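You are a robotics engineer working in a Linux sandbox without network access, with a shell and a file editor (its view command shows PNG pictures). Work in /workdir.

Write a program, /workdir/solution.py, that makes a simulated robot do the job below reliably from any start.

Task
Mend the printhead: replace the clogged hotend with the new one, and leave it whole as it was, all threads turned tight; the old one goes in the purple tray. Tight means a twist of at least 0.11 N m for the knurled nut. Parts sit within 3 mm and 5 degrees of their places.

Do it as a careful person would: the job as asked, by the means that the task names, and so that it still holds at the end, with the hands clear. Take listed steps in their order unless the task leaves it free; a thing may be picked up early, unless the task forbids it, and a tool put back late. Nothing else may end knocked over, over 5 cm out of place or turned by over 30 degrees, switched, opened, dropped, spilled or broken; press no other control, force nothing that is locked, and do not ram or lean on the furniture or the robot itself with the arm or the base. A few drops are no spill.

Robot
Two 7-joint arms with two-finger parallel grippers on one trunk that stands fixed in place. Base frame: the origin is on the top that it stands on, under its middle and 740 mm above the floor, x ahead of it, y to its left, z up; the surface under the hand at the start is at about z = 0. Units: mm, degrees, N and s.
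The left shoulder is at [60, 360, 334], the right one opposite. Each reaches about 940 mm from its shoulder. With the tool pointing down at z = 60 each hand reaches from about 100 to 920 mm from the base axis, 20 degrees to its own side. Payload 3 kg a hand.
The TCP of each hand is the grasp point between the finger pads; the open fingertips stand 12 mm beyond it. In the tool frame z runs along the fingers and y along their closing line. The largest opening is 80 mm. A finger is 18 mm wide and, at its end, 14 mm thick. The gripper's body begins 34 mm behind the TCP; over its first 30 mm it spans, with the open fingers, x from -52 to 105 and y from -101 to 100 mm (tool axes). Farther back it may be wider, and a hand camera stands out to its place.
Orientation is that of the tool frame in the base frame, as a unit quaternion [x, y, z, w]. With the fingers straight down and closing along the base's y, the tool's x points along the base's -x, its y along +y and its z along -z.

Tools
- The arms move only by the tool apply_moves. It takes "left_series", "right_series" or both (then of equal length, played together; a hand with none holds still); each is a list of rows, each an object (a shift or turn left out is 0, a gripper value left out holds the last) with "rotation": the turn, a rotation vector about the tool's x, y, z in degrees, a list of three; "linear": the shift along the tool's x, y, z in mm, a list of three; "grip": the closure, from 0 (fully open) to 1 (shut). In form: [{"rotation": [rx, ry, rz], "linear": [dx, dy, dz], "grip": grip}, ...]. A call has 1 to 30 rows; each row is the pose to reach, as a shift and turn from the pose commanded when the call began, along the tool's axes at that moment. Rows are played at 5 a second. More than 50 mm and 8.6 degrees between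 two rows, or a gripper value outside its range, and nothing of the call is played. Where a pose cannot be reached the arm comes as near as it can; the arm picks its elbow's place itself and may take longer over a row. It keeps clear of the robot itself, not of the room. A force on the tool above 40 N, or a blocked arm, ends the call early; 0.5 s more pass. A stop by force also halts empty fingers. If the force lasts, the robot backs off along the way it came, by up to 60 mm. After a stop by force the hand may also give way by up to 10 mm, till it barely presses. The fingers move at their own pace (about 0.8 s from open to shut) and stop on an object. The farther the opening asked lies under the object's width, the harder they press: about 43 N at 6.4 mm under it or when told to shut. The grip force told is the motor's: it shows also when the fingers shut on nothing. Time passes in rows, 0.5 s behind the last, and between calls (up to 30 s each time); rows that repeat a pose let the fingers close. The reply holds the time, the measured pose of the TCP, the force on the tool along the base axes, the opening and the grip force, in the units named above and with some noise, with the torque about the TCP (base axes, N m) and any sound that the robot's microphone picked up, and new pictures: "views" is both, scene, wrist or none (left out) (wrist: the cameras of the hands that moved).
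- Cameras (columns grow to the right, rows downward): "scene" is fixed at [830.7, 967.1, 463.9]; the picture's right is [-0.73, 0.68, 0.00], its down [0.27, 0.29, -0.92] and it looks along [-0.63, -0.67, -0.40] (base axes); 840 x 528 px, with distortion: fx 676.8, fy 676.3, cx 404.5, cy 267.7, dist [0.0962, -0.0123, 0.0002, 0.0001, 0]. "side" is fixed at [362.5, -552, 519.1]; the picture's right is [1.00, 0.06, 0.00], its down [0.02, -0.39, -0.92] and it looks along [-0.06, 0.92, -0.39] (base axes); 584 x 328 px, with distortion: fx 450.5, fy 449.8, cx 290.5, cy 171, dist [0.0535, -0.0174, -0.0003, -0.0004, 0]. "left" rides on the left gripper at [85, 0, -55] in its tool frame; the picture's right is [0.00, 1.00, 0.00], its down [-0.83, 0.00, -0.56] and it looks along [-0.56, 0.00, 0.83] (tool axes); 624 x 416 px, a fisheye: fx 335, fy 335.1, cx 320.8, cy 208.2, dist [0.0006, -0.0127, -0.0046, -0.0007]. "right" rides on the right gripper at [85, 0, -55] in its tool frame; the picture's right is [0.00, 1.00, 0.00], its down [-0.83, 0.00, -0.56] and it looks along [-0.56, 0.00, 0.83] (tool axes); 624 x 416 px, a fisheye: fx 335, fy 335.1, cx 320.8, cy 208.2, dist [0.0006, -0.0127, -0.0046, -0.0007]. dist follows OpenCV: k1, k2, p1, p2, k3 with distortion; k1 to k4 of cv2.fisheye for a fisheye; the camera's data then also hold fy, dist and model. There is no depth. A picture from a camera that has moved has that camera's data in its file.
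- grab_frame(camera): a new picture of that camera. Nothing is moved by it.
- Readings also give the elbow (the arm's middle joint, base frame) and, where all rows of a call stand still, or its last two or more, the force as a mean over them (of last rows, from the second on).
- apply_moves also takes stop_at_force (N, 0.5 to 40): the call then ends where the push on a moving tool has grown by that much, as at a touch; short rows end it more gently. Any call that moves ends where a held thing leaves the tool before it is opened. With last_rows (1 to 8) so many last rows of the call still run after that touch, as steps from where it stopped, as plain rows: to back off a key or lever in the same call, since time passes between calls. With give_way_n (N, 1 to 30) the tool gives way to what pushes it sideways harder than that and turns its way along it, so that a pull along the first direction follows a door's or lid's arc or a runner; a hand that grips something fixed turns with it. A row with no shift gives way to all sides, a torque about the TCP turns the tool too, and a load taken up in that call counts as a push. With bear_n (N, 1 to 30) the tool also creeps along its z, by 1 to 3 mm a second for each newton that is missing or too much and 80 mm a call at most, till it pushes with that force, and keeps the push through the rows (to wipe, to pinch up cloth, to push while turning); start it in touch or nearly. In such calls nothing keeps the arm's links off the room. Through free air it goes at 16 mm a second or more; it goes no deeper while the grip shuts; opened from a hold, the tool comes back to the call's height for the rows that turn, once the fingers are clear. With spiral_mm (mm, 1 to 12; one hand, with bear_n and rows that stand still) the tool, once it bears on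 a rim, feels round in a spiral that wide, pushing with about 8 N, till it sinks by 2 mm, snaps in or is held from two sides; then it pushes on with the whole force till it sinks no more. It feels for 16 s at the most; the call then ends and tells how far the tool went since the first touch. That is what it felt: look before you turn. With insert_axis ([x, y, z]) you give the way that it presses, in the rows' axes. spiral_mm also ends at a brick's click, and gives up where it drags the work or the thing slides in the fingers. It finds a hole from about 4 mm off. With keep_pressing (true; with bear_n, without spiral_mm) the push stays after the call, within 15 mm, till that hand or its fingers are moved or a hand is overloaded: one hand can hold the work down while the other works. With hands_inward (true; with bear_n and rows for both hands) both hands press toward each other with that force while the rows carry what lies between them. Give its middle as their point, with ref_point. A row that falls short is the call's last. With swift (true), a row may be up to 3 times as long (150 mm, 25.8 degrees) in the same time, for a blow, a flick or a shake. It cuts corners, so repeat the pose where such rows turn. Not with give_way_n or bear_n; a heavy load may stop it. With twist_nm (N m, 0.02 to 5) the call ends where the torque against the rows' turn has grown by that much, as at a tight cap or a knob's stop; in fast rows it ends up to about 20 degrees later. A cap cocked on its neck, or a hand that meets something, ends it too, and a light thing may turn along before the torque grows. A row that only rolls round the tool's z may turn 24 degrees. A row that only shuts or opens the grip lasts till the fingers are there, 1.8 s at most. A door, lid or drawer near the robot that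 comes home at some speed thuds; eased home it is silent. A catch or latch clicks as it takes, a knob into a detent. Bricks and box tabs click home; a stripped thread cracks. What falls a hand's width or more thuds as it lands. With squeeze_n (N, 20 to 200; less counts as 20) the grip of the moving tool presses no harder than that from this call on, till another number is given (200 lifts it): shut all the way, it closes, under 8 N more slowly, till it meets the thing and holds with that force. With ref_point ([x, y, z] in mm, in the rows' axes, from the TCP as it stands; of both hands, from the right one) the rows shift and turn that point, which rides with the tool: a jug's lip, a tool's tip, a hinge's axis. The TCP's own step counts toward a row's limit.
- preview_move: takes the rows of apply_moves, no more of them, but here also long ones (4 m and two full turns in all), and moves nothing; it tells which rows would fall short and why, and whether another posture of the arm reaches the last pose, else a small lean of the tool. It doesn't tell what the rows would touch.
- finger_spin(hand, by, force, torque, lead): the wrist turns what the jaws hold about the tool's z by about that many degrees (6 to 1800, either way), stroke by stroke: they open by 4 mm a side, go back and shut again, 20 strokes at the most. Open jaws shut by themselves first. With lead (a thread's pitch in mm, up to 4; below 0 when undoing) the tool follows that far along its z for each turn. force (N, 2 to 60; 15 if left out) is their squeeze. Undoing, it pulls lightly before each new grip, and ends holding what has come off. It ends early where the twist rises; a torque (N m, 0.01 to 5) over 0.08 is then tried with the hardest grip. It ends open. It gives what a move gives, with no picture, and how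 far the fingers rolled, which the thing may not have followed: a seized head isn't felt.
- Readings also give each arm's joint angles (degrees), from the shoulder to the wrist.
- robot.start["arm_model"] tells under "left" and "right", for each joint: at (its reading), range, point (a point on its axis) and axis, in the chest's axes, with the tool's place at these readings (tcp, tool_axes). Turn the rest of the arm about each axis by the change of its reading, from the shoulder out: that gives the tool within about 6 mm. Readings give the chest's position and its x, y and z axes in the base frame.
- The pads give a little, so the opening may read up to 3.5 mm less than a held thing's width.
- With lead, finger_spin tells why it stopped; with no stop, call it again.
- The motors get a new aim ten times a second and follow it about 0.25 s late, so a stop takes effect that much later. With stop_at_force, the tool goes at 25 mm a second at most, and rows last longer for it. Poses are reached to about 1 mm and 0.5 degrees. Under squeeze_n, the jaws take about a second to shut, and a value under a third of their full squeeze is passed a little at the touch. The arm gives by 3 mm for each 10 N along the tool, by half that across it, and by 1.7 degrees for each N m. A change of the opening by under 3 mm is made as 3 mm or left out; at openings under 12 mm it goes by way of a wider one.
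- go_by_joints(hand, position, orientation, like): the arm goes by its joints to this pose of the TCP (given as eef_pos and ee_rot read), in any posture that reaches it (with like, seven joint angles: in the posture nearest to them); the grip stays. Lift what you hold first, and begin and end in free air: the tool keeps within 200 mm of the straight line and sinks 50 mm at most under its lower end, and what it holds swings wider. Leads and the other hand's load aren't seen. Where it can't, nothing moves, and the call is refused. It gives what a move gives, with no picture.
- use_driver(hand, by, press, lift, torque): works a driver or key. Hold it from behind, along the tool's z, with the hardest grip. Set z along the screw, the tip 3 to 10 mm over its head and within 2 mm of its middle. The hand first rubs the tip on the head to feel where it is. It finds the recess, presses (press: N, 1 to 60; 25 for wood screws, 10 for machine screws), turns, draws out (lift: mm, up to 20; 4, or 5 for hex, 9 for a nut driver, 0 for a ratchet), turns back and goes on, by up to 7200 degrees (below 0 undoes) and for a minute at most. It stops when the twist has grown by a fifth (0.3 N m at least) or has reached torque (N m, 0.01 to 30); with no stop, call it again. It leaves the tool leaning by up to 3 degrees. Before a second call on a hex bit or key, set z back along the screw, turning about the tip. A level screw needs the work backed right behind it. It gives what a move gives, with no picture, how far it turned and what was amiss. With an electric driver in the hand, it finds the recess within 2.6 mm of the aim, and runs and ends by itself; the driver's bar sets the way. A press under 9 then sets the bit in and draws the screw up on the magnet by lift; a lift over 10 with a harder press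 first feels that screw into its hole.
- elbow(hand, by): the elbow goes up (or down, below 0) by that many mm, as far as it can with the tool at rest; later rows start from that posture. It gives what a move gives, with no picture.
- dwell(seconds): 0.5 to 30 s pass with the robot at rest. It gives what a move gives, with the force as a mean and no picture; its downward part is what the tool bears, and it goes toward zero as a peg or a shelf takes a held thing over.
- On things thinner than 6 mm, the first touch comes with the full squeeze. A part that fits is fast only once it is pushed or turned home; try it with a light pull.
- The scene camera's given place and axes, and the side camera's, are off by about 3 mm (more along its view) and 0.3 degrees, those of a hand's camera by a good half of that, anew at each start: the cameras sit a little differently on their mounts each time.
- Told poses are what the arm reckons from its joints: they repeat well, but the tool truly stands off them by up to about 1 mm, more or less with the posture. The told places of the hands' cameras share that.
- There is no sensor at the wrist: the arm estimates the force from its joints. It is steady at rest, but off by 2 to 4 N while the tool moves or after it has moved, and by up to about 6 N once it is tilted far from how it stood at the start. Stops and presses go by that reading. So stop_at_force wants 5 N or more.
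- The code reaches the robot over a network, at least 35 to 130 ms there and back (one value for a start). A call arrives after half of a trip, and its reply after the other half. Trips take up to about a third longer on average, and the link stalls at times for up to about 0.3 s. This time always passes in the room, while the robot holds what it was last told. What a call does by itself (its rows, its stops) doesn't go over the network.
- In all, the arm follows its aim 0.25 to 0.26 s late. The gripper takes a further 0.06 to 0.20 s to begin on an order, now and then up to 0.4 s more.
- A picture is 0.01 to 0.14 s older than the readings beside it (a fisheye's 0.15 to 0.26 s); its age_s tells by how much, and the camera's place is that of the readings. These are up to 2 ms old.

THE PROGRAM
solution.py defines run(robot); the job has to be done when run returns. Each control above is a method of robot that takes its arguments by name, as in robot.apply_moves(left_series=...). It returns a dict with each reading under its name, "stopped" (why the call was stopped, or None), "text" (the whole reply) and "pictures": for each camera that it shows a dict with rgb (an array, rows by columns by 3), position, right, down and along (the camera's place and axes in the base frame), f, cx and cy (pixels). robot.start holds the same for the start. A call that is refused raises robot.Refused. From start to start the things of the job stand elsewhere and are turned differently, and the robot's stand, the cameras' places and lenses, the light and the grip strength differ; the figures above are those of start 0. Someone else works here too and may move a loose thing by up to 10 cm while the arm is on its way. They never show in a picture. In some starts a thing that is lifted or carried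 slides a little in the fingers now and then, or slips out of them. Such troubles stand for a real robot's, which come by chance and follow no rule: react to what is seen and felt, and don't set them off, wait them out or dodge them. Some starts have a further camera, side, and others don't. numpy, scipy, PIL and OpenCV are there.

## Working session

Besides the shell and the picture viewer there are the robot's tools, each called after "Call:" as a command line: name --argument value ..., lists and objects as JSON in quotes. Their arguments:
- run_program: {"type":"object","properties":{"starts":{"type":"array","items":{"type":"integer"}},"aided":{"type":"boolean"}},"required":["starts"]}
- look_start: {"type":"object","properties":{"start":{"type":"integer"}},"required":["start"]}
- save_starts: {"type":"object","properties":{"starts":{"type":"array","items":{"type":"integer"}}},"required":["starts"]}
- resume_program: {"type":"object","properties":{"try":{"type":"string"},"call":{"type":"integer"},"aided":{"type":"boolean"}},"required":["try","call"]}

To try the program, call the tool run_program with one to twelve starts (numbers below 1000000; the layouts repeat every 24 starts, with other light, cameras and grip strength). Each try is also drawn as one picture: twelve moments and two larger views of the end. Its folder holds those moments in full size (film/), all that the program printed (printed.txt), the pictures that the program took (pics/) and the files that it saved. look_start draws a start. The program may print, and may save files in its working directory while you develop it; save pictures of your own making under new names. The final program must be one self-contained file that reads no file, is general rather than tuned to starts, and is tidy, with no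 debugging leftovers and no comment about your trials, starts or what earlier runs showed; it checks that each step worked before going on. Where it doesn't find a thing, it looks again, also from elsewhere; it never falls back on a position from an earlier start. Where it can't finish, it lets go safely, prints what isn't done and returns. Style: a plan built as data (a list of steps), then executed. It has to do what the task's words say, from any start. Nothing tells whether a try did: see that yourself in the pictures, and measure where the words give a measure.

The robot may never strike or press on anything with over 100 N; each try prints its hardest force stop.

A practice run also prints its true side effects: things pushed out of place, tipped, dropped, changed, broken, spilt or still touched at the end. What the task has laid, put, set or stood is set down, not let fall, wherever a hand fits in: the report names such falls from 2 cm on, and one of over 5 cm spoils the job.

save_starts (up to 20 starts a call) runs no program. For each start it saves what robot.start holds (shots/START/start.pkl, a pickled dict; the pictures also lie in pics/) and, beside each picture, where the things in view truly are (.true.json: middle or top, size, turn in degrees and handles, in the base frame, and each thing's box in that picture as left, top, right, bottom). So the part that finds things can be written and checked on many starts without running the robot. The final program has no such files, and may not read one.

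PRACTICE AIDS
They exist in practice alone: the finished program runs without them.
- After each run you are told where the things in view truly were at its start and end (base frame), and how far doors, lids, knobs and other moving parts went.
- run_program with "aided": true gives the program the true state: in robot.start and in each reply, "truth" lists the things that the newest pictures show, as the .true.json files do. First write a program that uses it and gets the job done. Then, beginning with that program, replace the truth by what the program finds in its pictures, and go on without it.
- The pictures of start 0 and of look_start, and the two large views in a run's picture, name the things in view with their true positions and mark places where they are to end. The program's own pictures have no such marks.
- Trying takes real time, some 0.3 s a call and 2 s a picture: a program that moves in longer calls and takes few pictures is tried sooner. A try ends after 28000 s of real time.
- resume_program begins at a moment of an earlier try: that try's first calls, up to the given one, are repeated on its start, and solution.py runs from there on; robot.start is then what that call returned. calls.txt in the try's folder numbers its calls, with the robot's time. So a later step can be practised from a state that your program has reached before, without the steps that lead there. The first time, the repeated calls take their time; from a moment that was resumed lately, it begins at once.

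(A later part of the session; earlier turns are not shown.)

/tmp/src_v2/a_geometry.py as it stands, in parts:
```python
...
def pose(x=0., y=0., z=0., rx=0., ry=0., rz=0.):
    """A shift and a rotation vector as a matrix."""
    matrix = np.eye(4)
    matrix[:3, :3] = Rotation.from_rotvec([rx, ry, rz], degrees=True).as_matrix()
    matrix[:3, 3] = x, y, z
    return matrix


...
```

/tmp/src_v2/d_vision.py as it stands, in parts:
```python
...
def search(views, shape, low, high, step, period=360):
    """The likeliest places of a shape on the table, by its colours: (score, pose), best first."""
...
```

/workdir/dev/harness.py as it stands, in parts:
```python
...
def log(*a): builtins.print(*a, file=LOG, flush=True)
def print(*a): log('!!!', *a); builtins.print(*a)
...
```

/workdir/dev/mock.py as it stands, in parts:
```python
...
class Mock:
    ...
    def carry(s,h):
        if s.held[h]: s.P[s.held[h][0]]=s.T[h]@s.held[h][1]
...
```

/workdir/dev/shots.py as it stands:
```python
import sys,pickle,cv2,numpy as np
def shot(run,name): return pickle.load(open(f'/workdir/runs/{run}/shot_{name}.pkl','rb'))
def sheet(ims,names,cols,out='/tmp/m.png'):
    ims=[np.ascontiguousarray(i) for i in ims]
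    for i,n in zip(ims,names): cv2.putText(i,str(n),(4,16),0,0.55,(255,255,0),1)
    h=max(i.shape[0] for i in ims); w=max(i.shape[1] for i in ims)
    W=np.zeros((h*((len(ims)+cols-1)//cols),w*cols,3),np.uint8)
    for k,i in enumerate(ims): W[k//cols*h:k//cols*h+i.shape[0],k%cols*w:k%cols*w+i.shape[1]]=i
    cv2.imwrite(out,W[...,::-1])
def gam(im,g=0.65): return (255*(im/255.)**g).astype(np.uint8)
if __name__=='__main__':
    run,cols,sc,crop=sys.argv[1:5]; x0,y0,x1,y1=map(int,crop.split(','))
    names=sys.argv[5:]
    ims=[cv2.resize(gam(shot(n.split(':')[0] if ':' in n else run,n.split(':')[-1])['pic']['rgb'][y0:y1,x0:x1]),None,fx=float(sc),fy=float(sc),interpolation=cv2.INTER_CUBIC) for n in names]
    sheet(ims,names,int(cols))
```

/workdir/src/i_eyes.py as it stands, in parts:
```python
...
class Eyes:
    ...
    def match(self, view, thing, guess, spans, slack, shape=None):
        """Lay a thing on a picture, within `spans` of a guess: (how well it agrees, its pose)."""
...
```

```bash
cd /workdir/runs; grep -B8 -A3 "askew" 018_start185/log.txt | cut -c1-260; grep -h "genexpr\|match follow_load" 018_*/log.txt | cut -c1-200;  grep -h calibrated 018_*/log.txt
```

```text
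216 329.9  0+ 2s r grip<let_go<set_down [336.9  57.3  20.8] n1 e[ 0.  -0.1  0.5] F [-1  0 -3] w 30.8 0.0 [  57   29   -1  135    1   17 -104]
217 330.8  0+ 2s r move<set_down<check_load [336.7  56.9  58.9] n1 e[-0.   0.3  0.4] F [ 0  1 -1] w 30.8 0.0 [  57   22    0  136    0   21 -104]
218 331.6  0+ 2s r grip<look<set_down [336.7  57.1  58.6] n1 e[-0.1  0.1  0.7] F [0 1 0] w 30.8 0.1 [  57   22    0  136    0   21 -104]
      pic 28 look<set_down<check_load
        match best new hotend q 0.57 [ 0.72 -0.   -0.07  0.    0.   -0.17] true d[ 0.4 -0.1] dz -0.2 dyaw -0.5 tilt 0
        sightings new hotend [([343.0, 55.0], -110)]
        match best new hotend q 0.31 [-0.24 -2.69 -0.13  0.    0.    0.42] true d[ 4.1 -1.5] dz -0.3 dyaw -0.6 tilt 0
        match best new hotend q 0.58 [ 0.01  0.01 -0.07  0.    0.   -0.04] true d[ 0.4 -0.1] dz -0.2 dyaw -0.6 tilt 0
!!! Trying to fetch new hotend: the new hotend sat askew in the fingers
221 333.6  0+ 2s r rise<back_off<EXTRA [336.9  57.2 155.4] n4 e[ 0.1 -0.  -0.4] F [-1  1 -2] w 30.8 0.0 [  56    9    1  137    0   34 -104]
223 335.3  0+ 3s r move<visit<pick [336.9  57.8  58.8] n3 e[ 0.1 -0.1  0.6] F [-1  0 -2] w 37.8 0.0 [  58   23   -1  136    1   21 -104]
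224 336.1  0+ 2s r grip<look<visit [336.9  57.6  59. ] n1 e[0.2 0.  0.4] F [-1  0 -2] w 37.8 0.2 [  58   22   -1  136    1   21 -104]
        match follow_load new hotend q 0.39 [ 0.06 -0.2   0.31  0.25 -0.    0.24] true d[-0.4 -0.3] dz 1.5 dyaw 179.7 tilt 98
        match follow_load new hotend q 0.44 [-0.23 -5.88  3.09  0.4   0.   -0.16] true d[-5.8 -2.1] dz 4.3 dyaw 179.2 tilt 98
        match follow_load new hotend q 0.61 [ 0.4  -0.81  0.74  0.09  0.    0.  ] true d[-1.   0.1] dz 0.6 dyaw 0.3 tilt 0
        match follow_load new hotend q 0.60 [ 0.4  -0.82  0.74  0.08  0.    0.01] true d[-1.   0.1] dz 0.6 dyaw 0.3 tilt 0
        match follow_load new hotend q 0.64 [ 0.11  1.64  1.19  1.36 -0.   -0.  ] true d[ 0.2 -1.6] dz 1.4 dyaw -0.1 tilt 0
        match follow_load new hotend q 0.65 [0.11 1.69 1.21 1.4  0.   0.01] true d[ 0.3 -1.7] dz 1.4 dyaw -0.1 tilt 0
        match follow_load new hotend q 0.45 [-0.44 -0.22  0.32 -0.26  0.   -0.42] true d[-1.  -0.6] dz 0.4 dyaw -0.1 tilt 0
        match follow_load new hotend q 0.47 [-0.44  1.25  1.54  1.44  0.   -0.05] true d[-0.2 -1.8] dz 1.7 dyaw 0.3 tilt 0
        match follow_load new hotend q 0.67 [ 0.27  1.33  1.45  0.75 -0.   -0.16] true d[ 1.3 -1.4] dz 1.1 dyaw 0.5 tilt 0
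        match follow_load new hotend q 0.64 [ 0.16  0.1   0.7  -0.66  0.    0.13] true d[ 0.6 -0.4] dz 0.3 dyaw 0.8 tilt 0
        match follow_load new hotend q 0.63 [-0.31  2.01  1.65  0.39  0.    0.18] true d[ 1.4 -1.6] dz 1.6 dyaw -0.1 tilt 0
        match follow_load new hotend q 0.62 [-0.31  2.01  1.65  0.4   0.    0.18] true d[ 1.4 -1.6] dz 1.6 dyaw -0.1 tilt 0
        match follow_load new hotend q 0.44 [-0.5   1.15  1.07 -0.03 -0.   -0.48] true d[-0.9  0.1] dz 1.0 dyaw -0.6 tilt 0
        match follow_load new hotend q 0.46 [-0.41  2.34  1.79  0.31  0.    0.02] true d[-0.2 -0.8] dz 1.7 dyaw -0.1 tilt 0
        match follow_load new hotend q 0.69 [-0.01  1.83  1.53  1.15 -0.   -0.1 ] true d[ 0.  -0.6] dz 1.5 dyaw 0.5 tilt 0
        match follow_load new hotend q 0.69 [-0.    1.97  1.61  1.23  0.   -0.06] true d[ 0.1 -0.7] dz 1.6 dyaw 0.5 tilt 0
        match follow_load new hotend q 0.66 [ 0.38  0.39  0.3  -0.41 -0.   -0.14] true d[ 0.2 -0.5] dz 0.3 dyaw -0.0 tilt 0
        match follow_load new hotend q 0.64 [ 0.37  0.32  0.25 -0.45 -0.   -0.14] true d[ 0.2 -0.5] dz 0.2 dyaw -0.0 tilt 0
        match follow_load new hotend q 0.53 [ 0.05  0.28 -0.22  0.04  0.   -0.91] true d[ 1.  -0.3] dz 1.6 dyaw -1.0 tilt 5
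        match follow_load new hotend q 0.59 [ 0.17  1.69  0.95  1.55 -0.   -0.03] true d[ 2.3 -0.8] dz 2.7 dyaw -0.2 tilt 5
        match follow_load new hotend q 0.56 [-0.26  1.07  1.9   0.33  0.   -0.59] true d[1.8 0.3] dz 1.6 dyaw -0.1 tilt 0
        match follow_load new hotend q 0.58 [-0.25 -0.49  0.65 -1.34 -0.   -0.04] true d[0.3 0.2] dz 0.4 dyaw 0.5 tilt 0
        match follow_load new hotend q 0.62 [-0.29  1.18  1.42  0.55 -0.   -0.02] true d[ 1.5 -0.2] dz 0.8 dyaw 0.2 tilt 0
        match follow_load new hotend q 0.56 [-0.13  0.07  0.49 -0.83  0.   -0.23] true d[ 0.4 -0.4] dz -0.1 dyaw 0.0 tilt 0
        match follow_load new hotend q 0.46 [ 0.4   0.13  1.16 -1.03 -0.    0.24] true d[ 0.2 -0.1] dz 0.8 dyaw 0.1 tilt 0
        match follow_load new hotend q 0.49 [ 0.42 -0.14  0.99 -1.14 -0.01  0.05] true d[-0.  -0.3] dz 0.7 dyaw -0.1 tilt 0
        match follow_load new hotend q 0.19 [ 0.58  2.38  2.05  0.18 -0.   -0.05] true d[2.3 1.4] dz 1.8 dyaw 0.5 tilt 0
        match follow_load new hotend q 0.32 [ 0.21  8.4   5.43  3.42 -0.    0.05] true d[7.5 4.3] dz 5.2 dyaw 0.6 tilt 0
        match follow_load new hotend q 0.49 [ 0.38 -0.21  0.79 -1.13 -0.    0.15] true d[ 0.7 -0.2] dz 0.5 dyaw -0.3 tilt 0
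        match follow_load new hotend q 0.48 [ 0.38 -0.13  0.84 -1.01 -0.    0.16] true d[ 0.8 -0.2] dz 0.5 dyaw -0.3 tilt 0
        match follow_load new hotend q 0.58 [ 0.14  0.37  0.56 -0.44 -0.    0.05] true d[-0.5 -0.3] dz 0.0 dyaw 0.2 tilt 0
        match follow_load new hotend q 0.67 [ 0.07  0.9   0.9   1.05 -0.    0.35] true d[-0.4 -0.8] dz 0.4 dyaw 0.5 tilt 0
        match follow_load new hotend q 0.53 [ 0.12 -0.68 -0.66 -0.26  0.    0.4 ] true d[-0.2  0.4] dz 1.5 dyaw 0.4 tilt 8
        match follow_load new hotend q 0.52 [-0.04 -1.17 -0.72 -0.98 -0.   -0.23] true d[-0.1  0.9] dz 1.5 dyaw -0.2 tilt 8
        match follow_load new hotend q 0.38 [ 0.03  1.95  0.51  0.41 -0.   -0.83] true d[2.5 0.3] dz 2.8 dyaw -0.6 tilt 7
        match follow_load new hotend q 0.44 [-0.    1.05  0.34  1.23  0.01 -0.89] true d[1.6 0.5] dz 2.6 dyaw -0.6 tilt 7
        match follow_load new hotend q 0.67 [ 0.3  -1.06  0.78 -0.14  0.   -0.45] true d[-0.3  1.5] dz 0.9 dyaw 0.2 tilt 0
        match follow_load new hotend q 0.66 [ 0.32 -1.07  0.78 -0.14  0.   -0.5 ] true d[-0.4  1.5] dz 0.9 dyaw 0.1 tilt 0
        match follow_load new hotend q 0.64 [ 0.09  0.16  0.43 -0.15  0.   -0.35] true d[0.4 0.9] dz 0.8 dyaw 0.1 tilt 0
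        match follow_load new hotend q 0.63 [ 0.09  0.14  0.43 -0.17  0.   -0.36] true d[0.4 0.9] dz 0.8 dyaw 0.1 tilt 0
        calibrated left [ 0.68 -0.01  1.09 -0.11  0.2  -0.05] table 0.03 true d[-0.1 -0.2] dz 0.0 dyaw 0.1 tilt 0
        calibrated left [-1.07  2.25  2.34 -0.09 -0.18  0.03] table 0.10 true d[-0.6  0.1] dz 0.1 dyaw -0.3 tilt 0
        calibrated right [ 0.44  0.42 -4.22  0.01  0.04  0.04] table 0.01 true d[-0.7  0.2] dz 0.0 dyaw 0.1 tilt 0
        calibrated left [-1.22  1.07  1.69 -0.09  0.08  0.17] table 0.01 true d[ 0.  -0.5] dz 0.0 dyaw -0.6 tilt 0
        calibrated right [ 0.54  1.4   4.04 -0.19  0.21 -0.13] table -0.09 true d[ 0.4 -0.8] dz -0.1 dyaw -0.2 tilt 0
        calibrated left [ 1.65 -1.73  3.79 -0.03 -0.01  0.3 ] table 0.41 true d[0.  1.9] dz 0.4 dyaw -0.1 tilt 0
        calibrated left [ 0.66  0.19  2.94 -0.15  0.12  0.32] table 0.20 true d[-1.3  0.9] dz 0.2 dyaw 0.7 tilt 0
        calibrated left [ 2.2  -0.67 -0.3  -0.05  0.03  0.19] table -0.08 true d[-0.4 -0.7] dz -0.1 dyaw -0.2 tilt 0
        calibrated right [ 0.17  0.95 -3.73 -0.1  -0.03  0.25] table -0.02 true d[ 0.2 -0.5] dz -0.0 dyaw -0.0 tilt 0
        calibrated right [-0.95  2.37 -3.03 -0.11  0.21 -0.3 ] table -0.28 true d[ 0.1 -0.3] dz -0.3 dyaw 0.3 tilt 0
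        calibrated right [-0.45  1.54 -2.18 -0.09  0.06  0.16] table -0.12 true d[ 0.3 -0.4] dz -0.1 dyaw -0.3 tilt 0
        calibrated left [-1.84 -0.76  1.69  0.02  0.17 -0.18] table 0.08 true d[0.4 0.1] dz 0.1 dyaw 0.2 tilt 0
        calibrated left [-0.78  0.24  2.59 -0.05  0.19  0.14] table -0.32 true d[0.  0.7] dz -0.3 dyaw 0.0 tilt 0
        calibrated left [ 1.21 -0.45  2.18  0.03  0.06  0.06] table 0.04 true d[0.2 0.7] dz 0.0 dyaw -0.3 tilt 0
```

```bash
cd /workdir/dev; cat > v7.py <<'E'
from lib import *
import re
for d in sorted(glob.glob('/workdir/runs/01[78]_*')):
    run=d.split('/')[-1]; t0=t=0; out=[]
    for l in open(d+'/log.txt'):
        m=re.match(r'\s*\d+\s+([\d.]+) +\d+\+',l)
        if m:
            t=float(m[1]); last=l
            if 'close_on' in l: t0=t; w0=re.search(r' w (\S+) (\S+)',l).groups()
        m=re.match(r'\s+pic (\d+)',l)
        if m:
            s=shot(run,int(m[1])); st=s['state']['things']; nm=[k for k,(h,o,_) in st.items() if h in('left','right') and 'hotend' in k]
            if nm:
                tn='new hotend' if 'new' in nm[0] else 'clogged hotend'; c=[x for x in s['truth'] if x['name']==tn]
                if not c: continue
                T=pose(*s['p']); T[:3,:3]=s['R']; ctr=carry(inv(T),c[0]['centre']); exp=carry(st[nm[0]][1],[0,-3.5,11])
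                out.append('%.0fs %s w%s>%s'%(t-t0,(ctr-exp).round(1),w0[0],s['w']))
    print(run,*out,sep=' | ')
E
python3 v7.py; grep -n "close_on" ../runs/018_start187/log.txt | cut -c1-200;  awk '/^2[2-5][0-9] /' ../runs/018_start187/log.txt | cut -c1-170 | tail -32
```

```text
017_start145 | 15s [-0.6  0.9 -0.6] w20.9>20.9 | 10s [-0.7  0.   0.1] w20.9>20.9
017_start148 | 10s [-0.3  0.1  0.2] w20.7>20.7 | 9s [0.1 0.1 0.1] w20.7>20.7
017_start149 | 11s [ 0.6  0.3 -0.4] w20.3>19.9 | 6s [-0.1  0.3  0. ] w20.6>20.6
017_start164
018_start168 | 18s [-0.3  0.1  0.2] w20.7>20.7 | 8s [0.6 0.1 1.3] w20.9>20.5 | 17s [-0.1 -0.9 -0.2] w20.7>20.7
018_start170 | 8s [ 0.2 -0.7  0.2] w20.6>20.6 | 19s [-1.1 -0.2  1.5] w20.6>20.6 | 6s [-0.1 -1.6  0.1] w20.6>20.6
018_start171
018_start174 | 8s [-0.6  0.3 -0.4] w20.7>20.7 | 14s [-1.1  0.1  1.7] w20.7>20.7 | 6s [-0.1 -0.3 -0.1] w20.7>20.7
018_start175
018_start179 | 20s [ 1.8 -1.1 -1.1] w20.9>20.9 | 6s [-0.5  0.6  0.2] w20.9>20.9 | 14s [ 1.3 -0.5  0. ] w20.9>20.9
018_start180 | 13s [ 0.  -0.1 -0. ] w20.8>20.8 | 22s [-0.3 -0.2  0.3] w20.8>20.8 | 7s [-0.7  0.   0.8] w20.8>20.8
018_start184 | 8s [-0.7 -0.1 -0.3] w20.8>20.8 | 6s [-1.2 -0.4  0.2] w20.8>20.8 | 6s [-0.3 -0.5 -0.6] w20.8>20.8
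018_start185 | 9s [ 0.   0.2 -0.3] w20.8>20.8 | 7s [ 0.8 -0.9 -0.3] w20.8>20.8 | 6s [-0.2  0.9 -0.2] w20.8>20.8 | 5s [-0.7 -0.2 -0.3] w20.8>20.8
018_start186 | 8s [ 0.2 -0.4 -0.5] w20.8>20.8 | 8s [1.  0.  0.5] w20.8>20.8 | 40s [-0.2  0.   1.2] w20.8>20.4
018_start187 | 20s [-0.5  0.7  0.3] w20.6>20.6
018_start188 | 7s [-0.3  0.4  0.1] w20.8>20.8 | 4s [ 2.7 -0.4  0.2] w20.8>20.8 | 10s [-1.2 -0.2  0.3] w20.8>20.8
299:197 403.8  0+ 3s r grip<close_on<pick [172.5 288.6  20.7] n1 e[ 0.6  0.5 -0.8] F [-3  0 -2] w 20.6 26.0 [  98   48  -23  101   67   42 -152]
334:227 460.4  0+ 3s l grip<close_on<pick [179.2  26.5  21.2] n1 e[-0.2  0.4 -0. ] F [ 0 -1  1] w 20.6 22.3 [ 67  18   1 161 -11   2 -59]
222 453.8  0+ 2s l move<visit<pick [177.7  27.8  59.3] n3 e[-0.1  0.2 -0.1] F [-1  2  0] w 38.1 0.2 [ 63   8   6 163  -7   9 -62]
223 454.7  0+ 2s l grip<look<visit [177.6  27.9  59.4] n1 e[-0.1  0.1 -0.2] F [-1  2  0] w 38.1 0.1 [ 63   8   6 163  -7   8 -62]
225 456.0  0+ 3s l move<straddle<pick [179.3  26.8  59.2] n1 e[ 0.   0.2 -0. ] F [-1  2  0] w 38.1 0.1 [ 62   9   6 163  -7   9 -63]
226 459.1  0+ 6s l feel<straddle<pick [179.2  26.5  21.1] n12 e[-0.2  0.4  0.1] F [ 0 -1  1] w 38.1 0.1 [ 67  18   1 161 -11   2 -59]
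227 460.4  0+ 3s l grip<close_on<pick [179.2  26.5  21.2] n1 e[-0.2  0.4 -0. ] F [ 0 -1  1] w 20.6 22.3 [ 67  18   1 161 -11   2 -59]
229 462.4  0+ 6s l rise<pick<bring [178.7  27.4 156. ] n6 e[-0.  -0.6 -1. ] F [ 0  0 -2] w 20.6 22.8 [ 63 -13   9 164   4  29 -70]
230 464.9  0+ 8s l swing<travel<approach [410.5  78.5 450.6] e[-0.2  0.5  0.6] F [ 0  0 -1] w 20.6 22.5 [ 38 -20   0 123   0  78 -60]
231 467.8  0+ 9s l swing<travel<approach [457.4 570.7 450.3] e[-0.3  0.1  0.3] F [ 1  0 -2] w 20.6 22.4 [-27 -20  -1 122   0  78 -32]
232 470.7  0+ 9s l swing<travel<approach [ 23.2 808.2 449.8] e[-0.5 -0.3 -0.2] F [ 1  1 -1] w 20.6 22.5 [-94 -20  -1 123   0  77  -5]
233 473.4  0+ 8s l swing<travel<approach [371.  830.1 374.8] e[ 0.5 -0.5 -0.1] dq[ 5.  1. -4.  0. -1. -1.  0.] F [-2 -2 -1] w 20.6 22.8 [-91 -14  34 137  76  23  -4]
234 475.9  0+ 6s l swing<travel<approach [370.9 738.9 339.8] e[-0.1 -0.7 -0.2] F [ 0 -1 -2] w 20.6 22.4 [-94 -22  56 144 114  -3  -3]
235 478.4  0+ 8s l swing<travel<approach [297.4 482.5 132.1] e[-0.1 -0.4  0.1] F [1 1 0] w 20.6 22.7 [-97  13  78 150 153 -29  -4]
237 479.4  0+ 3s l move<fetch<EXTRA [297.8 482.9 139.9] n1 e[ 0.2 -0.   0.3] F [ 1  0 -1] w 20.6 22.3 [-102   14   83  150  153  -31   -4]
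238 480.3  0+ 3s l grip<look<fetch [297.8 482.8 139.8] n1 e[0.2 0.1 0.4] F [ 1  0 -1] w 20.6 22.0 [-102   14   83  150  153  -31   -4]
240 485.1  5+13s l swing<travel<approach [297.9 515.7 152.4] e[-0.   0.5  0.4] F [ 0 -1 -1] w 20.6 22.5 [-104    4   85  150  151  -29   -3]
241 487.6  0+ 5s l swing<travel<approach [285.4 575.3 200.8] e[ 0.4  0.1 -0.2] F [ 1 -1 -1] w 20.6 22.1 [-102  -16   84  151  149  -29   -1]
242 492.6  0+ 5s l swing<travel<approach [281.8 595.7 231.4] e[0.2 0.2 0.7] F [ 0 -2 -3] w 20.6 22.4 [-102  -25   84  151  147  -30    2]
243 494.0  0+ 4s l swing<travel<approach [280.7 610.6 264. ] e[ 0.  -0.5  0.2] F [ 1  0 -2] w 20.6 22.6 [-101  -34   85  151  144  -30    5]
244 495.3  0+ 4s l swing<travel<approach [281.4 620.1 299.2] e[ 0.2 -0.3  0.8] F [ 0 -2 -3] w 20.6 22.5 [-101  -42   85  152  142  -30    8]
245 499.9  0+ 4s l swing<travel<approach [282.5 623.2 335.8] e[-0.4 -0.7  0.3] F [ 0 -2 -4] w 20.6 22.3 [-100  -51   85  153  139  -30   11]
246 501.3  0+ 4s l swing<travel<approach [284.9 620.5 373. ] e[-0.2 -0.3  0.3] F [-1 -2 -4] w 20.6 22.6 [-100  -61   85  152  139  -29   10]
247 507.6  0+ 5s l swing<travel<approach [350.9 638.6 455.2] e[0.1 0.2 0.8] F [ 0 -2 -5] w 20.6 22.4 [-83 -51  61 153 110 -17 -17]
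248 509.1  0+ 4s l swing<travel<approach [348.4 612.4 507.8] e[ 0.3 -0.5 -0.3] dq[-1. -1.  0. -1.  5.  1. -5.] F [ 0 -2 -4] w 20.6 22.9 [-84 -62  62 152 115 -15 -22]
249 519.9  0+ 3s l swing<travel<approach [345.3 578.7 553.7] e[0.4 0.3 0. ] F [-1 -3 -3] w 20.6 22.4 [-84 -72  62 153 113 -16 -20]
250 521.3  0+ 3s l swing<travel<approach [340.4 536.8 593.9] e[-0.2  0.   0.3] F [ 1 -3 -5] w 20.6 22.1 [-83 -82  62 153 111 -16 -18]
251 523.3  0+ 4s l swing<travel<approach [351.3 566.3 638.4] e[ 0.  -0.1 -0.1] F [ 0 -3 -2] w 20.6 22.2 [-63 -66  36 155  77  -5   8]
252 526.9  0+ 8s l swing<travel<approach [385.  627.9 205.3] e[40.3 -0.9 50.3] dq[-12.  -4.  17.  -2.  -3.   1.   4.] F [ 1 -1  0] w 16.1 0.0 [-20 -13 -20 155 -14  30  80
253 531.0  1+ 6s l swing<travel<find [345.5 627.7 229.9] e[ 0.1 -0.7 -0.1] F [ 1 -1 -2] w 18.9 0.1 [-46 -18   3 155   2  43 -44]
254 532.5  0+ 2s l grip<look<find [345.5 627.7 229.8] n1 e[-0.1 -0.7  0.2] F [ 1 -1 -2] w 80.1 0.1 [-46 -18   3 155   2  43 -44]
256 534.7  1+ 4s l swing<travel<approach [252.5 631.6 155.1] e[-0.2  0.3  0.1] F [0 0 0] w 80.1 0.1 [-54 -16  -1 168   0  28 -64]
258 536.2  0+ 2s l move<visit<put_aside [252.5 630.9  59. ] n3 e[ 0.2 -0.4  0.2] F [0 0 0] w 38.1 0.0 [-53   7  -1 167   3   7 -66]
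259 537.0  0+ 2s l grip<look<visit [252.5 630.8  59.2] n1 e[ 0.1 -0.5 -0. ] F [0 0 0] w 38.1 0.2 [-53   7  -1 167   3   7 -66]
```

```bash
cd /workdir/runs; awk '/==== extra fetch/{c++} c==1' 018_start171/log.txt | cut -c1-330 | head -32; echo; awk '/==== extra fetch/{c++} c==1' 018_start175/log.txt | grep -v "swing<travel<travel" | cut -c1-400 | head -50
```

```text
==== extra fetch new hotend after call 104 clock 147.6
106 155.7  0+ 2s l rise<travel<travel [288.  518.  155.4] n1 e[-0.3  0.8 -0.4] F [ 0 -2  0] w 30.1 0.0 [-90 -66  76 171  73  68  81]
107 157.1  0+ 2s l swing<travel<travel [392.1 585.4 293.3] e[0. 0. 0.] F [ 0  0 -1] w 30.1 0.1 [-105  -49   58  147   56   77   59]
108 158.7  0+ 3s l swing<travel<travel [284.3 771.9 455.8] e[-0.7  0.9  0.2] F [0 0 0] w 30.1 0.0 [-116  -26   39  122   37   81   40]
109 160.9  0+ 4s l swing<travel<travel [-42.1 882.  530.6] e[ 0.5 -0.2 -0.1] dq[ 5.  0. -4.  0. -0. -0.  0.] F [-1  0 -1] w 30.1 0.0 [-123   -6   15   98   18   87   21]
110 162.3  0+ 2s l swing<travel<travel [-415.7  757.5  519.9] e[-0.8 -1.  -0.1] dq[ 3.  0. -4. -0.  1.  0. -0.] F [0 0 0] w 30.1 0.1 [-137   14   -4   73    1   94    0]
111 164.9  0+ 4s r swing<travel<approach [   82.7 -1012.7   502.9] e[ 0.6 -0.2  0.2] F [-1 -1  1] w 80.1 0.0 [-84  18  -4  70   0  90  17]
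112 167.0  0+ 4s r swing<travel<approach [ 613.9 -762.5  482.9] e[ 0.9  0.8 -0.6] F [ 1 -1  2] w 80.1 0.1 [-34  23  -2  66  -3  87  35]
113 170.0  0+ 4s r swing<travel<approach [ 748.  -166.6  463. ] e[ 0.7 -1.6  0.1] F [ 1 -1  2] w 80.1 0.1 [16 27  1 63 -5 83 53]
114 172.9  0+ 4s r swing<travel<approach [341.9 326.8 440.9] e[ 0.7 -0.6 -0.1] F [1 0 1] w 80.1 0.1 [67 32  3 59 -7 80 71]
115 175.0  0+ 3s r swing<travel<approach [335.9 314.4 155.9] e[-0.1 -0.   0.9] F [-1  1  1] w 80.1 0.1 [67 54  3 59 -7 80 72]
117 176.2  0+ 2s r move<visit<pick [336.1 314.8  59.9] n3 e[-0.1  0.2 -0.8] F [-1 -1  5] w 37.8 0.1 [68 62  3 58 -8 72 72]
118 176.9  0+ 1s r grip<look<visit [336.  314.5  59.5] n1 e[ 0.   0.  -0.3] F [0 1 4] w 37.8 0.1 [68 62  3 59 -8 72 72]
      pic 17 look<visit<pick
        match best new hotend q 0.54 [-1.37 -1.68  2.7   0.    0.    0.85] true d[-0.2 -0.7] dz 2.7 dyaw -0.1 tilt 0
        match best new hotend q 0.27 [-5.2   3.32 -0.46  0.    0.   -1.96] true d[-1.4 -7. ] dz -3.5 dyaw -3.0 tilt 0
        match best new hotend q 0.75 [-1.12 -1.52 -0.03  0.    0.    0.61] true d[-0.5 -0.6] dz 3.0 dyaw -0.4 tilt 0
        match best new hotend q 0.23 [-0.72  2.21 -0.51  0.    0.    3.13] true d[-3.7 -2.6] dz -6.5 dyaw 2.1 tilt 0
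        match best new hotend q 0.58 [-1.05 -1.47 -2.93  0.    0.    0.56] true d[-0.5 -0.6] dz 3.1 dyaw -0.4 tilt 0
120 178.1  1+ 2s r move<straddle<pick [339.9 313.6  59.5] n1 e[ 0.  -0.3 -0.2] F [ 0 -2  2] w 37.8 0.0 [67 62  3 59 -8 72 72]
121 180.0  0+ 3s r feel<straddle<pick [339.7 314.7  40. ] n12 e[  0.2  -3.7 -18.5] F [-2  0  1] w 37.8 0.0 [67 65  2 57 -8 71 72] stopped in row 7 (right hand): the force on the tool changed by as much as was asked; the commanded pose now lies on the row's line, as far along as the tool got
!!! Trying to fetch new hotend: the fingers do not get round the new hotend
123 181.6  0+ 2s r rise<back_off<EXTRA [339.8 313.6 154.4] n5 e[ 0.1 -0.   0.6] F [1 0 0] w 37.8 0.1 [67 54  3 59 -8 80 71]
125 188.5  0+ 4s r move<visit<pick [339.9 313.7  59.2] n3 e[ 0.  -0.1  0. ] F [ 0 -1  1] w 37.8 0.1 [67 63  3 58 -8 72 72]
126 189.3  0+ 1s r grip<look<visit [339.9 313.7  59.2] n1 e[ 0.  -0.1  0. ] F [ 0 -1  1] w 37.8 0.1 [67 62  3 58 -8 72 72]
      pic 18 look<visit<pick
        match best new hotend q 0.59 [ 2.07  0.15  2.71  0.    0.   -0.8 ] true d[-0.8 -0.9] dz 2.7 dyaw -0.2 tilt 0
        match best new hotend q 0.37 [-1.77 -3.56  1.07  0.    0.   -0.19] true d[ 4.5 -1.4] dz -1.9 dyaw 0.4 tilt 0
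        match best new hotend q 0.75 [ 2.11  0.18 -0.22  0.    0.   -0.84] true d[-0.8 -0.9] dz 2.8 dyaw -0.2 tilt 0
        match best new hotend q 0.30 [-4.26  4.05 -0.34  0.    0.   -4.66] true d[ 0.5 -8.4] dz -6.3 dyaw -4.1 tilt 0
        match best new hotend q 0.37 [ 2.15  0.22 -3.14  0.    0.   -0.96] true d[-0.9 -0.9] dz 2.9 dyaw -0.4 tilt 0
128 190.4  1+ 2s r move<straddle<pick [340.3 314.7  59.2] n1 e[ 0.1  0.1 -0. ] F [-1 -1  3] w 37.8 0.0 [67 63  3 58 -8 73 72]

==== extra fetch new hotend after call 102 clock 155.0
104 159.8  0+ 2s l rise<travel<travel [364.8 450.5 154.7] n1 e[-0.2 -0.2  0.3] F [ 1  0 -2] w 29.9 0.1 [  98   62 -100  164   72   66   56]
109 172.5  1+ 3s r swing<travel<approach [  24.8 -940.5  512.6] e[2.1 0.  0.4] dq[-11.  -0.  12.   0.  -1.  -0.   1.] F [1 1 1] w 79.9 0.1 [-102    5    9   86    0   89   19]
110 175.7  0+ 4s r swing<travel<approach [ 427.3 -756.7  497.8] e[-0.2 -0.1 -0.6] F [1 1 1] w 79.9 0.0 [-47  -3   0  98   0  86  36]
111 177.7  0+ 3s r swing<travel<approach [ 555.9 -364.7  477.6] e[-0.5  0.1 -0.1] F [1 0 2] w 79.9 0.0 [ -1 -12   0 111   0  81  54]
112 180.5  0+ 5s r swing<travel<approach [372.1 -36.  450. ] e[ 0.1 -0.3  0. ] F [ 2  1 -1] w 79.9 0.1 [ 44 -20   2 122   1  78  73]
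113 183.5  0+ 4s r swing<travel<approach [187.7 374.6 155. ] e[-0.  -0.2  0. ] F [ 1 -1 -1] w 79.9 0.2 [60 58 15 62 38 77 81]
   PREVIEW reachable<approach<visit 4 right hand would fall short: row 1, 2, 3, 4 (row 1: the arm would meet the robot's body; short by 21.0 mm and 0.0 degrees; another posture of the arm reaches the last pose)
!!! Trying to fetch new hotend: the right hand does not get down to the new hotend
115 192.4 13+11s r swing<travel<approach [305.  470.  277.8] e[ 0.2 -0.3  0.1] F [ 1 -2  1] w 79.9 0.1 [ 49  60  40  54  -9  46 -50]
116 194.0  0+ 3s r swing<travel<approach [183.6 377.4 155.1] e[-0.4  0.4  0.1] F [ 2  1 -1] w 79.9 0.0 [ 54  66  44  54 -18  80 -74]
   PREVIEW reachable<approach<visit 4 right hand would fall short: row 1, 2, 3, 4 (row 1: the arm would meet the other arm; short by 31.0 mm and 0.0 degrees; no clear posture reaches the last pose from here)
!!! Trying to fetch new hotend: the right hand does not get down to the new hotend
118 199.1  4+ 8s r swing<travel<approach [388.3 295.6 207.9] e[ 0.4 -0.1 -0.2] F [1 1 0] w 79.9 0.0 [ 50  57  34  53 -39  91 -55]
119 202.9  0+ 6s r swing<travel<approach [267.5 316.6 156.5] e[-0.2  0.4 -0.1] F [ 2 -1  0] w 79.9 0.2 [58 42  6 88 52 62 73]
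   REFUSED swing<travel<approach [66. 46.  6. 83. 58. 58. 81.] it found no way there; nothing moved
120 204.0  0+ 2s r swing<travel<approach [194.7 391.  282.4] e[-0.3  0.3 -0.5] F [ 1 -2 -1] w 79.9 0.0 [65 36  8 83 56 58 82]
   REFUSED swing<travel<approach [66. 46.  6. 83. 58. 58. 81.] it found no way there; nothing moved
121 206.0  0+ 4s r swing<travel<approach [347.9 306.8 184.2] e[ 0.3 -0.4 -0.3] F [ 1 -1  0] w 79.9 0.2 [57 44  6 75 22 67 86]
   REFUSED swing<travel<approach [66. 46.  6. 83. 58. 58. 81.] it found no way there; nothing moved
122 207.4  0+ 3s r swing<travel<approach [269.7 361.4 295.8] e[-0.2  0.2  0.4] F [ 1 -1 -1] w 79.9 0.1 [61 35  7 79 39 63 84]
   REFUSED swing<travel<approach [66. 46.  6. 83. 58. 58. 81.] it found no way there; nothing moved
!!! Trying to fetch new hotend: the right arm finds no way
   REFUSED swing<travel<approach [45. 52. 36. 86. 33. 47. 91.] it found no way there; nothing moved
123 214.0  0+ 3s r swing<travel<approach [203.2 388.2 394. ] e[ 0.  -0.2 -0.8] F [ 1 -1  0] w 79.9 0.0 [45 30 35 86 33 47 91]
   REFUSED swing<travel<approach [45. 52. 36. 86. 33. 47. 91.] it found no way there; nothing moved
124 215.7  1+ 3s r swing<travel<approach [258.4 345.  230.9] e[-0.4 -0.2 -0.1] F [ 2 -2  0] w 79.9 0.1 [33 42 41 96 42 42 67]
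   REFUSED swing<travel<approach [45. 52. 36. 86. 33. 47. 91.] it found no way there; nothing moved
125 216.9  0+ 3s r swing<travel<approach [236.3 370.6 298.2] e[-0.  -0.5  0.1] F [ 0 -1  0] w 79.9 0.1 [39 37 39 91 37 44 79]
   REFUSED swing<travel<approach [45. 52. 36. 86. 33. 47. 91.] it found no way there; nothing moved
!!! Trying to fetch new hotend: the right arm finds no way
126 224.2 20+15s r swing<travel<approach [480.7 340.4 451.6] e[ 0.8 -0.1  0.2] dq[ 1. -1. -3.  0.  4.  0. -1.] F [ 2 -2  1] w 79.9 0.1 [28 61 49 40 32 75 93]
127 225.7  0+ 4s r swing<travel<approach [187.  374.2 154.5] e[-0.7 -0.6 -0.5] F [ 0 -1 -1] w 79.9 0.1 [46 64 41 65 15 71 90]
   PREVIEW reachable<approach<visit 4 right hand would fall short: row 1, 2, 3, 4 (row 1: the arm would meet the robot's body; short by 23.0 mm and 0.0 degrees; another posture of the arm reaches the last pose)
!!! Trying to fetch new hotend: the right hand does not get down to the new hotend
   REFUSED swing<travel<approach [ 34.  63.  51.  86.  11.  42. 101.] it found no way there; nothing moved
   REFUSED swing<travel<approach [42. 64. 44. 72. 14. 61. 94.] it found no way there; nothing moved
129 230.4  0+ 4s r swing<travel<approach [367.4 383.5 475.8] e[ 1.6 -1.1  2.4] F [ 2 -2  0] w 79.9 0.0 [ 30  44  54  62  -3  57 101]
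   REFUSED swing<travel<approach [ 34.  63.  51.  86.  11.  42. 101.] it found no way there; nothing moved
130 232.0  0+ 3s r swing<travel<approach [218.3 394.1 339.3] e[-0.2  0.5 -0.2] F [ 1 -2  0] w 79.9 0.1 [ 35  40  50  86  13  42 100]
   REFUSED swing<travel<approach [ 34.  63.  51.  86.  11.  42. 101.] it found no way there; nothing moved
!!! Trying to fetch new hotend: the right arm finds no way
136 248.6  0+ 4s l swing<travel<approach [-89.4 886.2 410.2] e[-0.7  0.  -0.1] F [1 0 0] w 29.9 0.1 [-100    6   -6   98   -1   89   -5]
137 250.5  0+ 3s l swing<travel<approach [197.  774.3 306.8] e[-0.1 -0.4  0. ] dq[-15.  -0.  15.   0.   0.  -0.  -0.] F [1 1 0] w 29.9 0.0 [-78  -2   8 122  -3  85 -10]
138 254.5  0+ 8s l swing<travel<approach [187.7 375.2 154.4] e[-0.   0.4 -0.6] F [ 2 -1  0] w 29.9 0.1 [  9 -17  -9 170  -8  78 -19]
140 255.9  0+ 2s l move<visit<pick [188.1 375.   56.1] n3 e[ 0.1  0.2 -0.5] F [ 1 -1  0] w 38.1 0.0 [ 10   9  -8 168  -6  54 -20]
141 256.6  0+ 1s l grip<look<visit [188. 375.  56.] n1 e[ 0.1  0.2 -0.4] F [ 2 -1  0] w 38.1 0.1 [ 10   9  -8 168  -6  54 -20]
      pic 17 look<visit<pick
        match best new hotend q 0.55 [ 2.07  4.91  0.13  0.    0.   -3.48] true d[-0.9  1.3] dz 0.5 dyaw 0.5 tilt 0
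        sightings new hotend []
```

```bash
cd /workdir/runs; awk '/==== extra fetch/{c++} c==1' 018_start175/log.txt | grep -v "swing<travel<travel" | cut -c1-300 | sed -n 51,90p; echo; grep -h "do not get round" -B1 018_start171/log.txt | grep feel | cut -c1-130 | head -8;  grep -h "^ *[0-9]* .*grip<look<visit" 018_start171/log.txt | cut -c1-130 | head -3; grep calibrated 018_start171/log.txt; grep -c . /tmp/mk/all.txt; grep "^[0-9]\|Trying" /tmp/mk/all.txt | cut -c1-200
```

```text
        match best new hotend q 0.70 [-0.    0.    0.13  0.    0.    0.01] true d[-0.9  1.3] dz 0.5 dyaw 0.5 tilt 0
144 259.6  0+ 3s l rise<travel<approach [187.4 374.9 155.3] n4 e[ 0.4 -0.1  0.1] F [ 1  0 -1] w 38.1 0.0 [  9 -17  -8 170  -8  78 -19]
145 265.0  8+11s l swing<travel<approach [270.  386.6 240.2] e[0.1 0.1 0.2] F [ 0 -2 -1] w 38.1 0.1 [-11 -18  27 156 -18  93  23]
146 268.0  0+ 6s l swing<travel<approach [264.7 285.3 121.9] e[ 0.   0.3 -0.3] F [1 1 0] w 38.1 0.0 [-86  59  77 152 -30  84  38]
   REFUSED swing<travel<approach [-108.   70.   87.  165.  -52.  109.   26.] it found no way there; nothing moved
147 269.2  0+ 2s l swing<travel<approach [212.7 366.5 123.3] e[ 0.1  0.3 -0.4] F [ 1 -1  0] w 38.1 0.1 [-97  54  82 158 -41  95  31]
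   REFUSED swing<travel<approach [-108.   70.   87.  165.  -52.  109.   26.] it found no way there; nothing moved
148 270.9  1+ 3s l swing<travel<approach [249.8 399.1  99.1] e[-0.3  0.3  0. ] dq[ 0. -3.  0.  0.  1. -3. -1.] F [ 0 -2  1] w 38.1 0.0 [-98  59  86 162 -63  97  24]
   REFUSED swing<travel<approach [-108.   70.   87.  165.  -52.  109.   26.] it found no way there; nothing moved
149 272.3  0+ 3s l swing<travel<approach [227.9 458.8 113.5] e[0.4 0.4 0. ] F [ 1 -2  0] w 38.1 0.1 [-100   42   87  163  -61   97   23]
   REFUSED swing<travel<approach [-106.   63.   87.  164.  -54.  107.   26.] it found no way there; nothing moved
!!! Trying to fetch new hotend: the left arm finds no way
150 276.7  8+ 6s l swing<travel<approach [215.1 462.5 113.1] e[ 0.6 -0.  -0. ] F [ 2 -1  0] w 38.1 0.0 [-96  38  84 163 -59  97  21]
151 278.9  0+ 4s l swing<travel<approach [158.9 639.3 165.9] e[0.2 0.5 0.3] dq[ 4. -1. -4.  0.  0. -0. -1.] F [1 0 1] w 38.1 0.0 [-92   8  38 143 -29  86  20]
152 281.0  0+ 8s l swing<travel<approach [ 14.7 807.6 450.5] e[-0.  -0.1  0.5] F [ 0  1 -1] w 38.1 0.2 [-93 -20  -2 122  -1  78  22]
153 283.1  0+ 5s l swing<travel<approach [273.  599.8 264. ] e[ 0.1 -0.1  0.2] F [2 1 1] w 38.1 0.1 [-51 -19   4 147  -3  78  -2]
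154 285.2  0+ 6s l swing<travel<approach [185.2 379.1 154.9] e[ 0.   0.  -0.1] F [2 0 1] w 38.1 0.2 [ -3 -18   6 171  -6  77 -24]
   PREVIEW reachable<approach<visit 4 left hand would fall short: row 1, 2, 3, 4 (row 1: the arm would meet the robot's body; short by 27.0 mm and 0.0 degrees; another posture of the arm reaches the last pose)
!!! Trying to fetch new hotend: the left hand does not get down to the new hotend
!!! FAILED fetch new hotend
==== extra dump new hotend after call 155 clock 285.2
   PREVIEW reachable<approach<visit 4 left hand would fall short: row 1, 2, 3, 4 (row 1: the arm would meet the robot's body; short by 27.0 mm and 0.0 degrees; another posture of the arm reaches the last pose)
!!! Trying to dump new hotend: the left hand does not get down to the new hotend
157 297.6 11+11s l swing<travel<approach [227.2 231.5 116. ] e[ 0.1 -0.   0.3] dq[-3.  0.  3. -0.  0.  0. -0.] F [0 0 0] w 38.1 0.0 [ 36  -4 -14 164  22  63 -44]
158 299.6  0+ 4s l swing<travel<approach [191.  313.8 109.9] e[ 0.1  0.  -0.1] dq[-3. -3.  2.  0. -2. -1.  3.] F [ 0 -1  0] w 38.1 0.1 [ 83  23 -60 157  19  83 -51]
159 301.0  0+ 3s l swing<travel<approach [195.2 367.2 127.6] e[ 0.5  0.2 -0.3] F [ 1 -1  0] w 38.1 0.1 [ 96  38 -80 161  25  86 -55]
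160 302.4  0+ 2s l swing<travel<approach [184.7 379.2 155.6] e[-0.5  0.1  0.6] F [ 1 -1  0] w 38.1 0.0 [120  54 -98 169  32  89 -63]
   PREVIEW reachable<approach<visit 4 left hand would fall short: row 1, 2, 3, 4 (row 1: the arm would meet the robot's body; short by 28.0 mm and 0.0 degrees; another posture of the arm reaches the last pose)
!!! Trying to dump new hotend: the left hand does not get down to the new hotend
162 311.4 24+14s l swing<travel<approach [225.1 363.  128. ] e[ 0.8  0.4 -0.3] F [ 0 -2  0] w 38.1 0.0 [ 98  28 -76 158  10  79 -49]
163 313.9  0+ 4s l swing<travel<approach [240.6 327.8 171.5] e[-0.5  0.2  0.3] F [0 0 0] w 38.1 0.1 [ 37 -18 -38 163   0  78 -13]
164 315.1  0+ 2s l swing<travel<approach [185.7 378.9 155.3] e[ 0.5 -0.2  0.3] dq[-2.  1.  3. -0.  1. -0. -1.] F [ 1 -1  0] w 38.1 0.0 [ 41 -23 -44 170 -20  81 -10]
   PREVIEW reachable<approach<visit 4 left hand would fall short: row 1, 2, 3, 4 (row 1: the arm would meet the robot's body; short by 27.0 mm and 0.0 degrees; another posture of the arm reaches the last pose)
!!! Trying to dump new hotend: the left hand does not get down to the new hotend
166 323.5 10+17s l swing<travel<approach [194.7 377.4 157.4] e[-0.2 -0.  -0.3] F [ 1 -1  0] w 38.1 0.1 [-33 -22  41 170   4  77 -34]
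167 324.3  0+ 3s l swing<travel<approach [185.  379.1 155.1] e[-0.2  0.   0.1] F [ 1 -1  0] w 38.1 0.1 [-33 -22  41 171   4  77 -34]
   PREVIEW reachable<approach<visit 4 left hand would fall short: row 1, 2, 3, 4 (row 1: the arm would meet the robot's body; short by 27.0 mm and 0.0 degrees; another posture of the arm reaches the last pose)
!!! Trying to dump new hotend: the left hand does not get down to the new hotend
169 330.8  6+12s l swing<travel<approach [212.1 417.8 164.3] e[0.9 0.  0.5] F [ 0 -3 -2] w 38.1 0.1 [-34 -21  48 170 -13  75 -37]
170 332.8  0+ 4s l swing<travel<approach [204.7 431.  107.2] e[ 0.  -0.2  0.2] F [1 0 1] w 38.1 0.1 [-77  17  63 159 -28  80  -8]

121 180.0  0+ 3s r feel<straddle<pick [339.7 314.7  40. ] n12 e[  0.2  -3.7 -18.5] F [-2  0  1] w 37.8 0.0 [67 65  2 57 -8 71 72] 
129 192.4  0+ 4s r feel<straddle<pick [340.7 316.   39.9] n12 e[ -0.3  -3.2 -18.5] F [ 1 -1  3] w 37.8 0.1 [67 65  2 56 -8 72 72] 
137 206.0  0+ 3s r feel<straddle<pick [341.6 315.9  40.3] n12 e[ -0.2  -4.2 -18.6] F [1 1 3] w 37.8 0.1 [67 66  2 56 -8 72 72] sto
145 218.8  0+ 5s r feel<straddle<pick [342.3 317.2  39.9] n12 e[ -0.5  -3.6 -18.4] F [1 1 4] w 37.8 0.1 [67 66  2 55 -8 72 72] sto
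153 230.3  0+ 3s r feel<straddle<pick [342.1 317.7  39.8] n12 e[  0.6  -3.8 -18.2] F [1 0 2] w 37.8 0.1 [67 66  2 54 -7 73 73] sto
161 240.1  0+ 5s r feel<straddle<pick [342.8 317.3  40.1] n12 e[  0.4  -4.4 -18.4] F [0 1 3] w 37.8 0.1 [67 66  2 54 -7 73 73] sto
169 250.9  0+ 4s r feel<straddle<pick [343.1 318.   39.8] n12 e[  0.3  -3.9 -18.2] F [0 0 3] w 37.8 0.1 [67 66  2 54 -7 73 73] sto
177 262.3  0+ 4s r feel<straddle<pick [343.3 318.8  39.9] n12 e[  0.2  -3.3 -18.4] F [-1 -1  4] w 37.8 0.2 [67 67  2 53 -7 73 73] 
118 176.9  0+ 1s r grip<look<visit [336.  314.5  59.5] n1 e[ 0.   0.  -0.3] F [0 1 4] w 37.8 0.1 [68 62  3 59 -8 72 72]
126 189.3  0+ 1s r grip<look<visit [339.9 313.7  59.2] n1 e[ 0.  -0.1  0. ] F [ 0 -1  1] w 37.8 0.1 [67 62  3 58 -8 72 72]
134 203.0  0+ 1s r grip<look<visit [340.4 314.8  59.2] n1 e[ 0.   0.2 -0. ] F [2 0 2] w 37.8 0.2 [67 63  3 58 -8 73 72]
        calibrated left [-1.22  1.07  1.69 -0.09  0.08  0.17] table 0.01 true d[ 0.  -0.5] dz 0.0 dyaw -0.6 tilt 0
650
0 OK  ['left'] sim 798 calls 443 swings 116 pics 58 strokes 42 cpu 105 max 24 leaflet 29 (find the things)
1 OK  ['right'] sim 668 calls 361 swings 62 pics 53 strokes 42 cpu 48 max 7 leaflet 52 (undo the rear nut)
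2 FAIL undo the front nut ['left', 'right'] sim 161 calls 109 swings 54 pics 22 strokes 0 cpu 14 max 7 leaflet 51 (undo the front nut)
      Trying to undo the front nut: the hand has no room to turn x8
3 OK  ['left'] sim 829 calls 447 swings 122 pics 57 strokes 42 cpu 101 max 34 leaflet -32 (put in the new hotend)
4 OK  ['right'] sim 659 calls 354 swings 55 pics 53 strokes 42 cpu 41 max 7 leaflet 54 (undo the rear nut)
5 OK  ['left'] sim 741 calls 409 swings 95 pics 56 strokes 42 cpu 58 max 11 leaflet 50 (put on the cooling duct)
6 OK  ['right'] sim 765 calls 431 swings 97 pics 55 strokes 64 cpu 51 max 12 leaflet 22 (put on the neck clamp)
7 OK  ['left'] sim 830 calls 459 swings 120 pics 59 strokes 42 cpu 188 max 38 leaflet 26 (put in the new hotend)
      Trying to put on the shroud: the left arm fell short x1
      Trying to put on the shroud: the left arm finds no way x1
8 OK  ['right'] sim 659 calls 355 swings 54 pics 54 strokes 42 cpu 120 max 23 leaflet 50 (find the things)
9 OK  ['right'] sim 756 calls 458 swings 69 pics 55 strokes 125 cpu 53 max 10 leaflet 35 (find the things)
      Trying to undo the rear nut: the hand has no room to turn x1
10 OK  ['right'] sim 657 calls 358 swings 57 pics 54 strokes 42 cpu 70 max 9 leaflet 66 (put on the neck clamp)
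11 OK  ['left'] sim 827 calls 457 swings 132 pics 57 strokes 42 cpu 181 max 66 leaflet 3 (put in the new hotend)
      Trying to put on the neck clamp: the left hand does not get down to the clamp x2
12 OK  ['left', 'right'] sim 909 calls 500 swings 180 pics 60 strokes 43 cpu 101 max 23 leaflet 26 (take off the fan)
13 OK  ['left'] sim 751 calls 416 swings 102 pics 56 strokes 42 cpu 72 max 11 leaflet 52 (take off the fan)
14 OK  ['left'] sim 749 calls 417 swings 90 pics 55 strokes 62 cpu 43 max 7 leaflet 80 (take off the fan)
      Trying to undo the rear nut: the hand has no room to turn x1
15 OK  ['right'] sim 656 calls 356 swings 55 pics 54 strokes 42 cpu 36 max 5 leaflet 53 (put on the cooling duct)
16 OK  ['right'] sim 698 calls 372 swings 60 pics 55 strokes 42 cpu 44 max 9 leaflet 33 (undo the front nut)
17 OK  ['right'] sim 684 calls 373 swings 61 pics 55 strokes 42 cpu 48 max 11 leaflet 36 (put on the neck clamp)
18 OK  ['left'] sim 761 calls 413 swings 101 pics 55 strokes 42 cpu 73 max 16 leaflet 47 (put the clogged hotend in the purple tray)
19 OK  ['left'] sim 861 calls 467 swings 139 pics 58 strokes 42 cpu 129 max 38 leaflet 34 (put the clogged hotend in the purple tray)
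20 OK  ['left'] sim 757 calls 418 swings 86 pics 56 strokes 50 cpu 90 max 24 leaflet inf (None)
      Trying to put the clogged hotend in the purple tray: the left arm fell short x1
21 OK  ['right'] sim 656 calls 355 swings 56 pics 53 strokes 42 cpu 44 max 7 leaflet 35 (take off the grille)
22 OK  ['right'] sim 659 calls 353 swings 54 pics 53 strokes 42 cpu 45 max 7 leaflet 40 (take the hands away)
23 OK  ['right'] sim 704 calls 388 swings 74 pics 56 strokes 42 cpu 61 max 14 leaflet 53 (take off the fan)
```

```bash
cd /workdir; python3 dev/shots.py 018_start171 2 1.4 0,0,624,416 17 18 018_start175:17 018_start168:19
```

```text
(no output)
```

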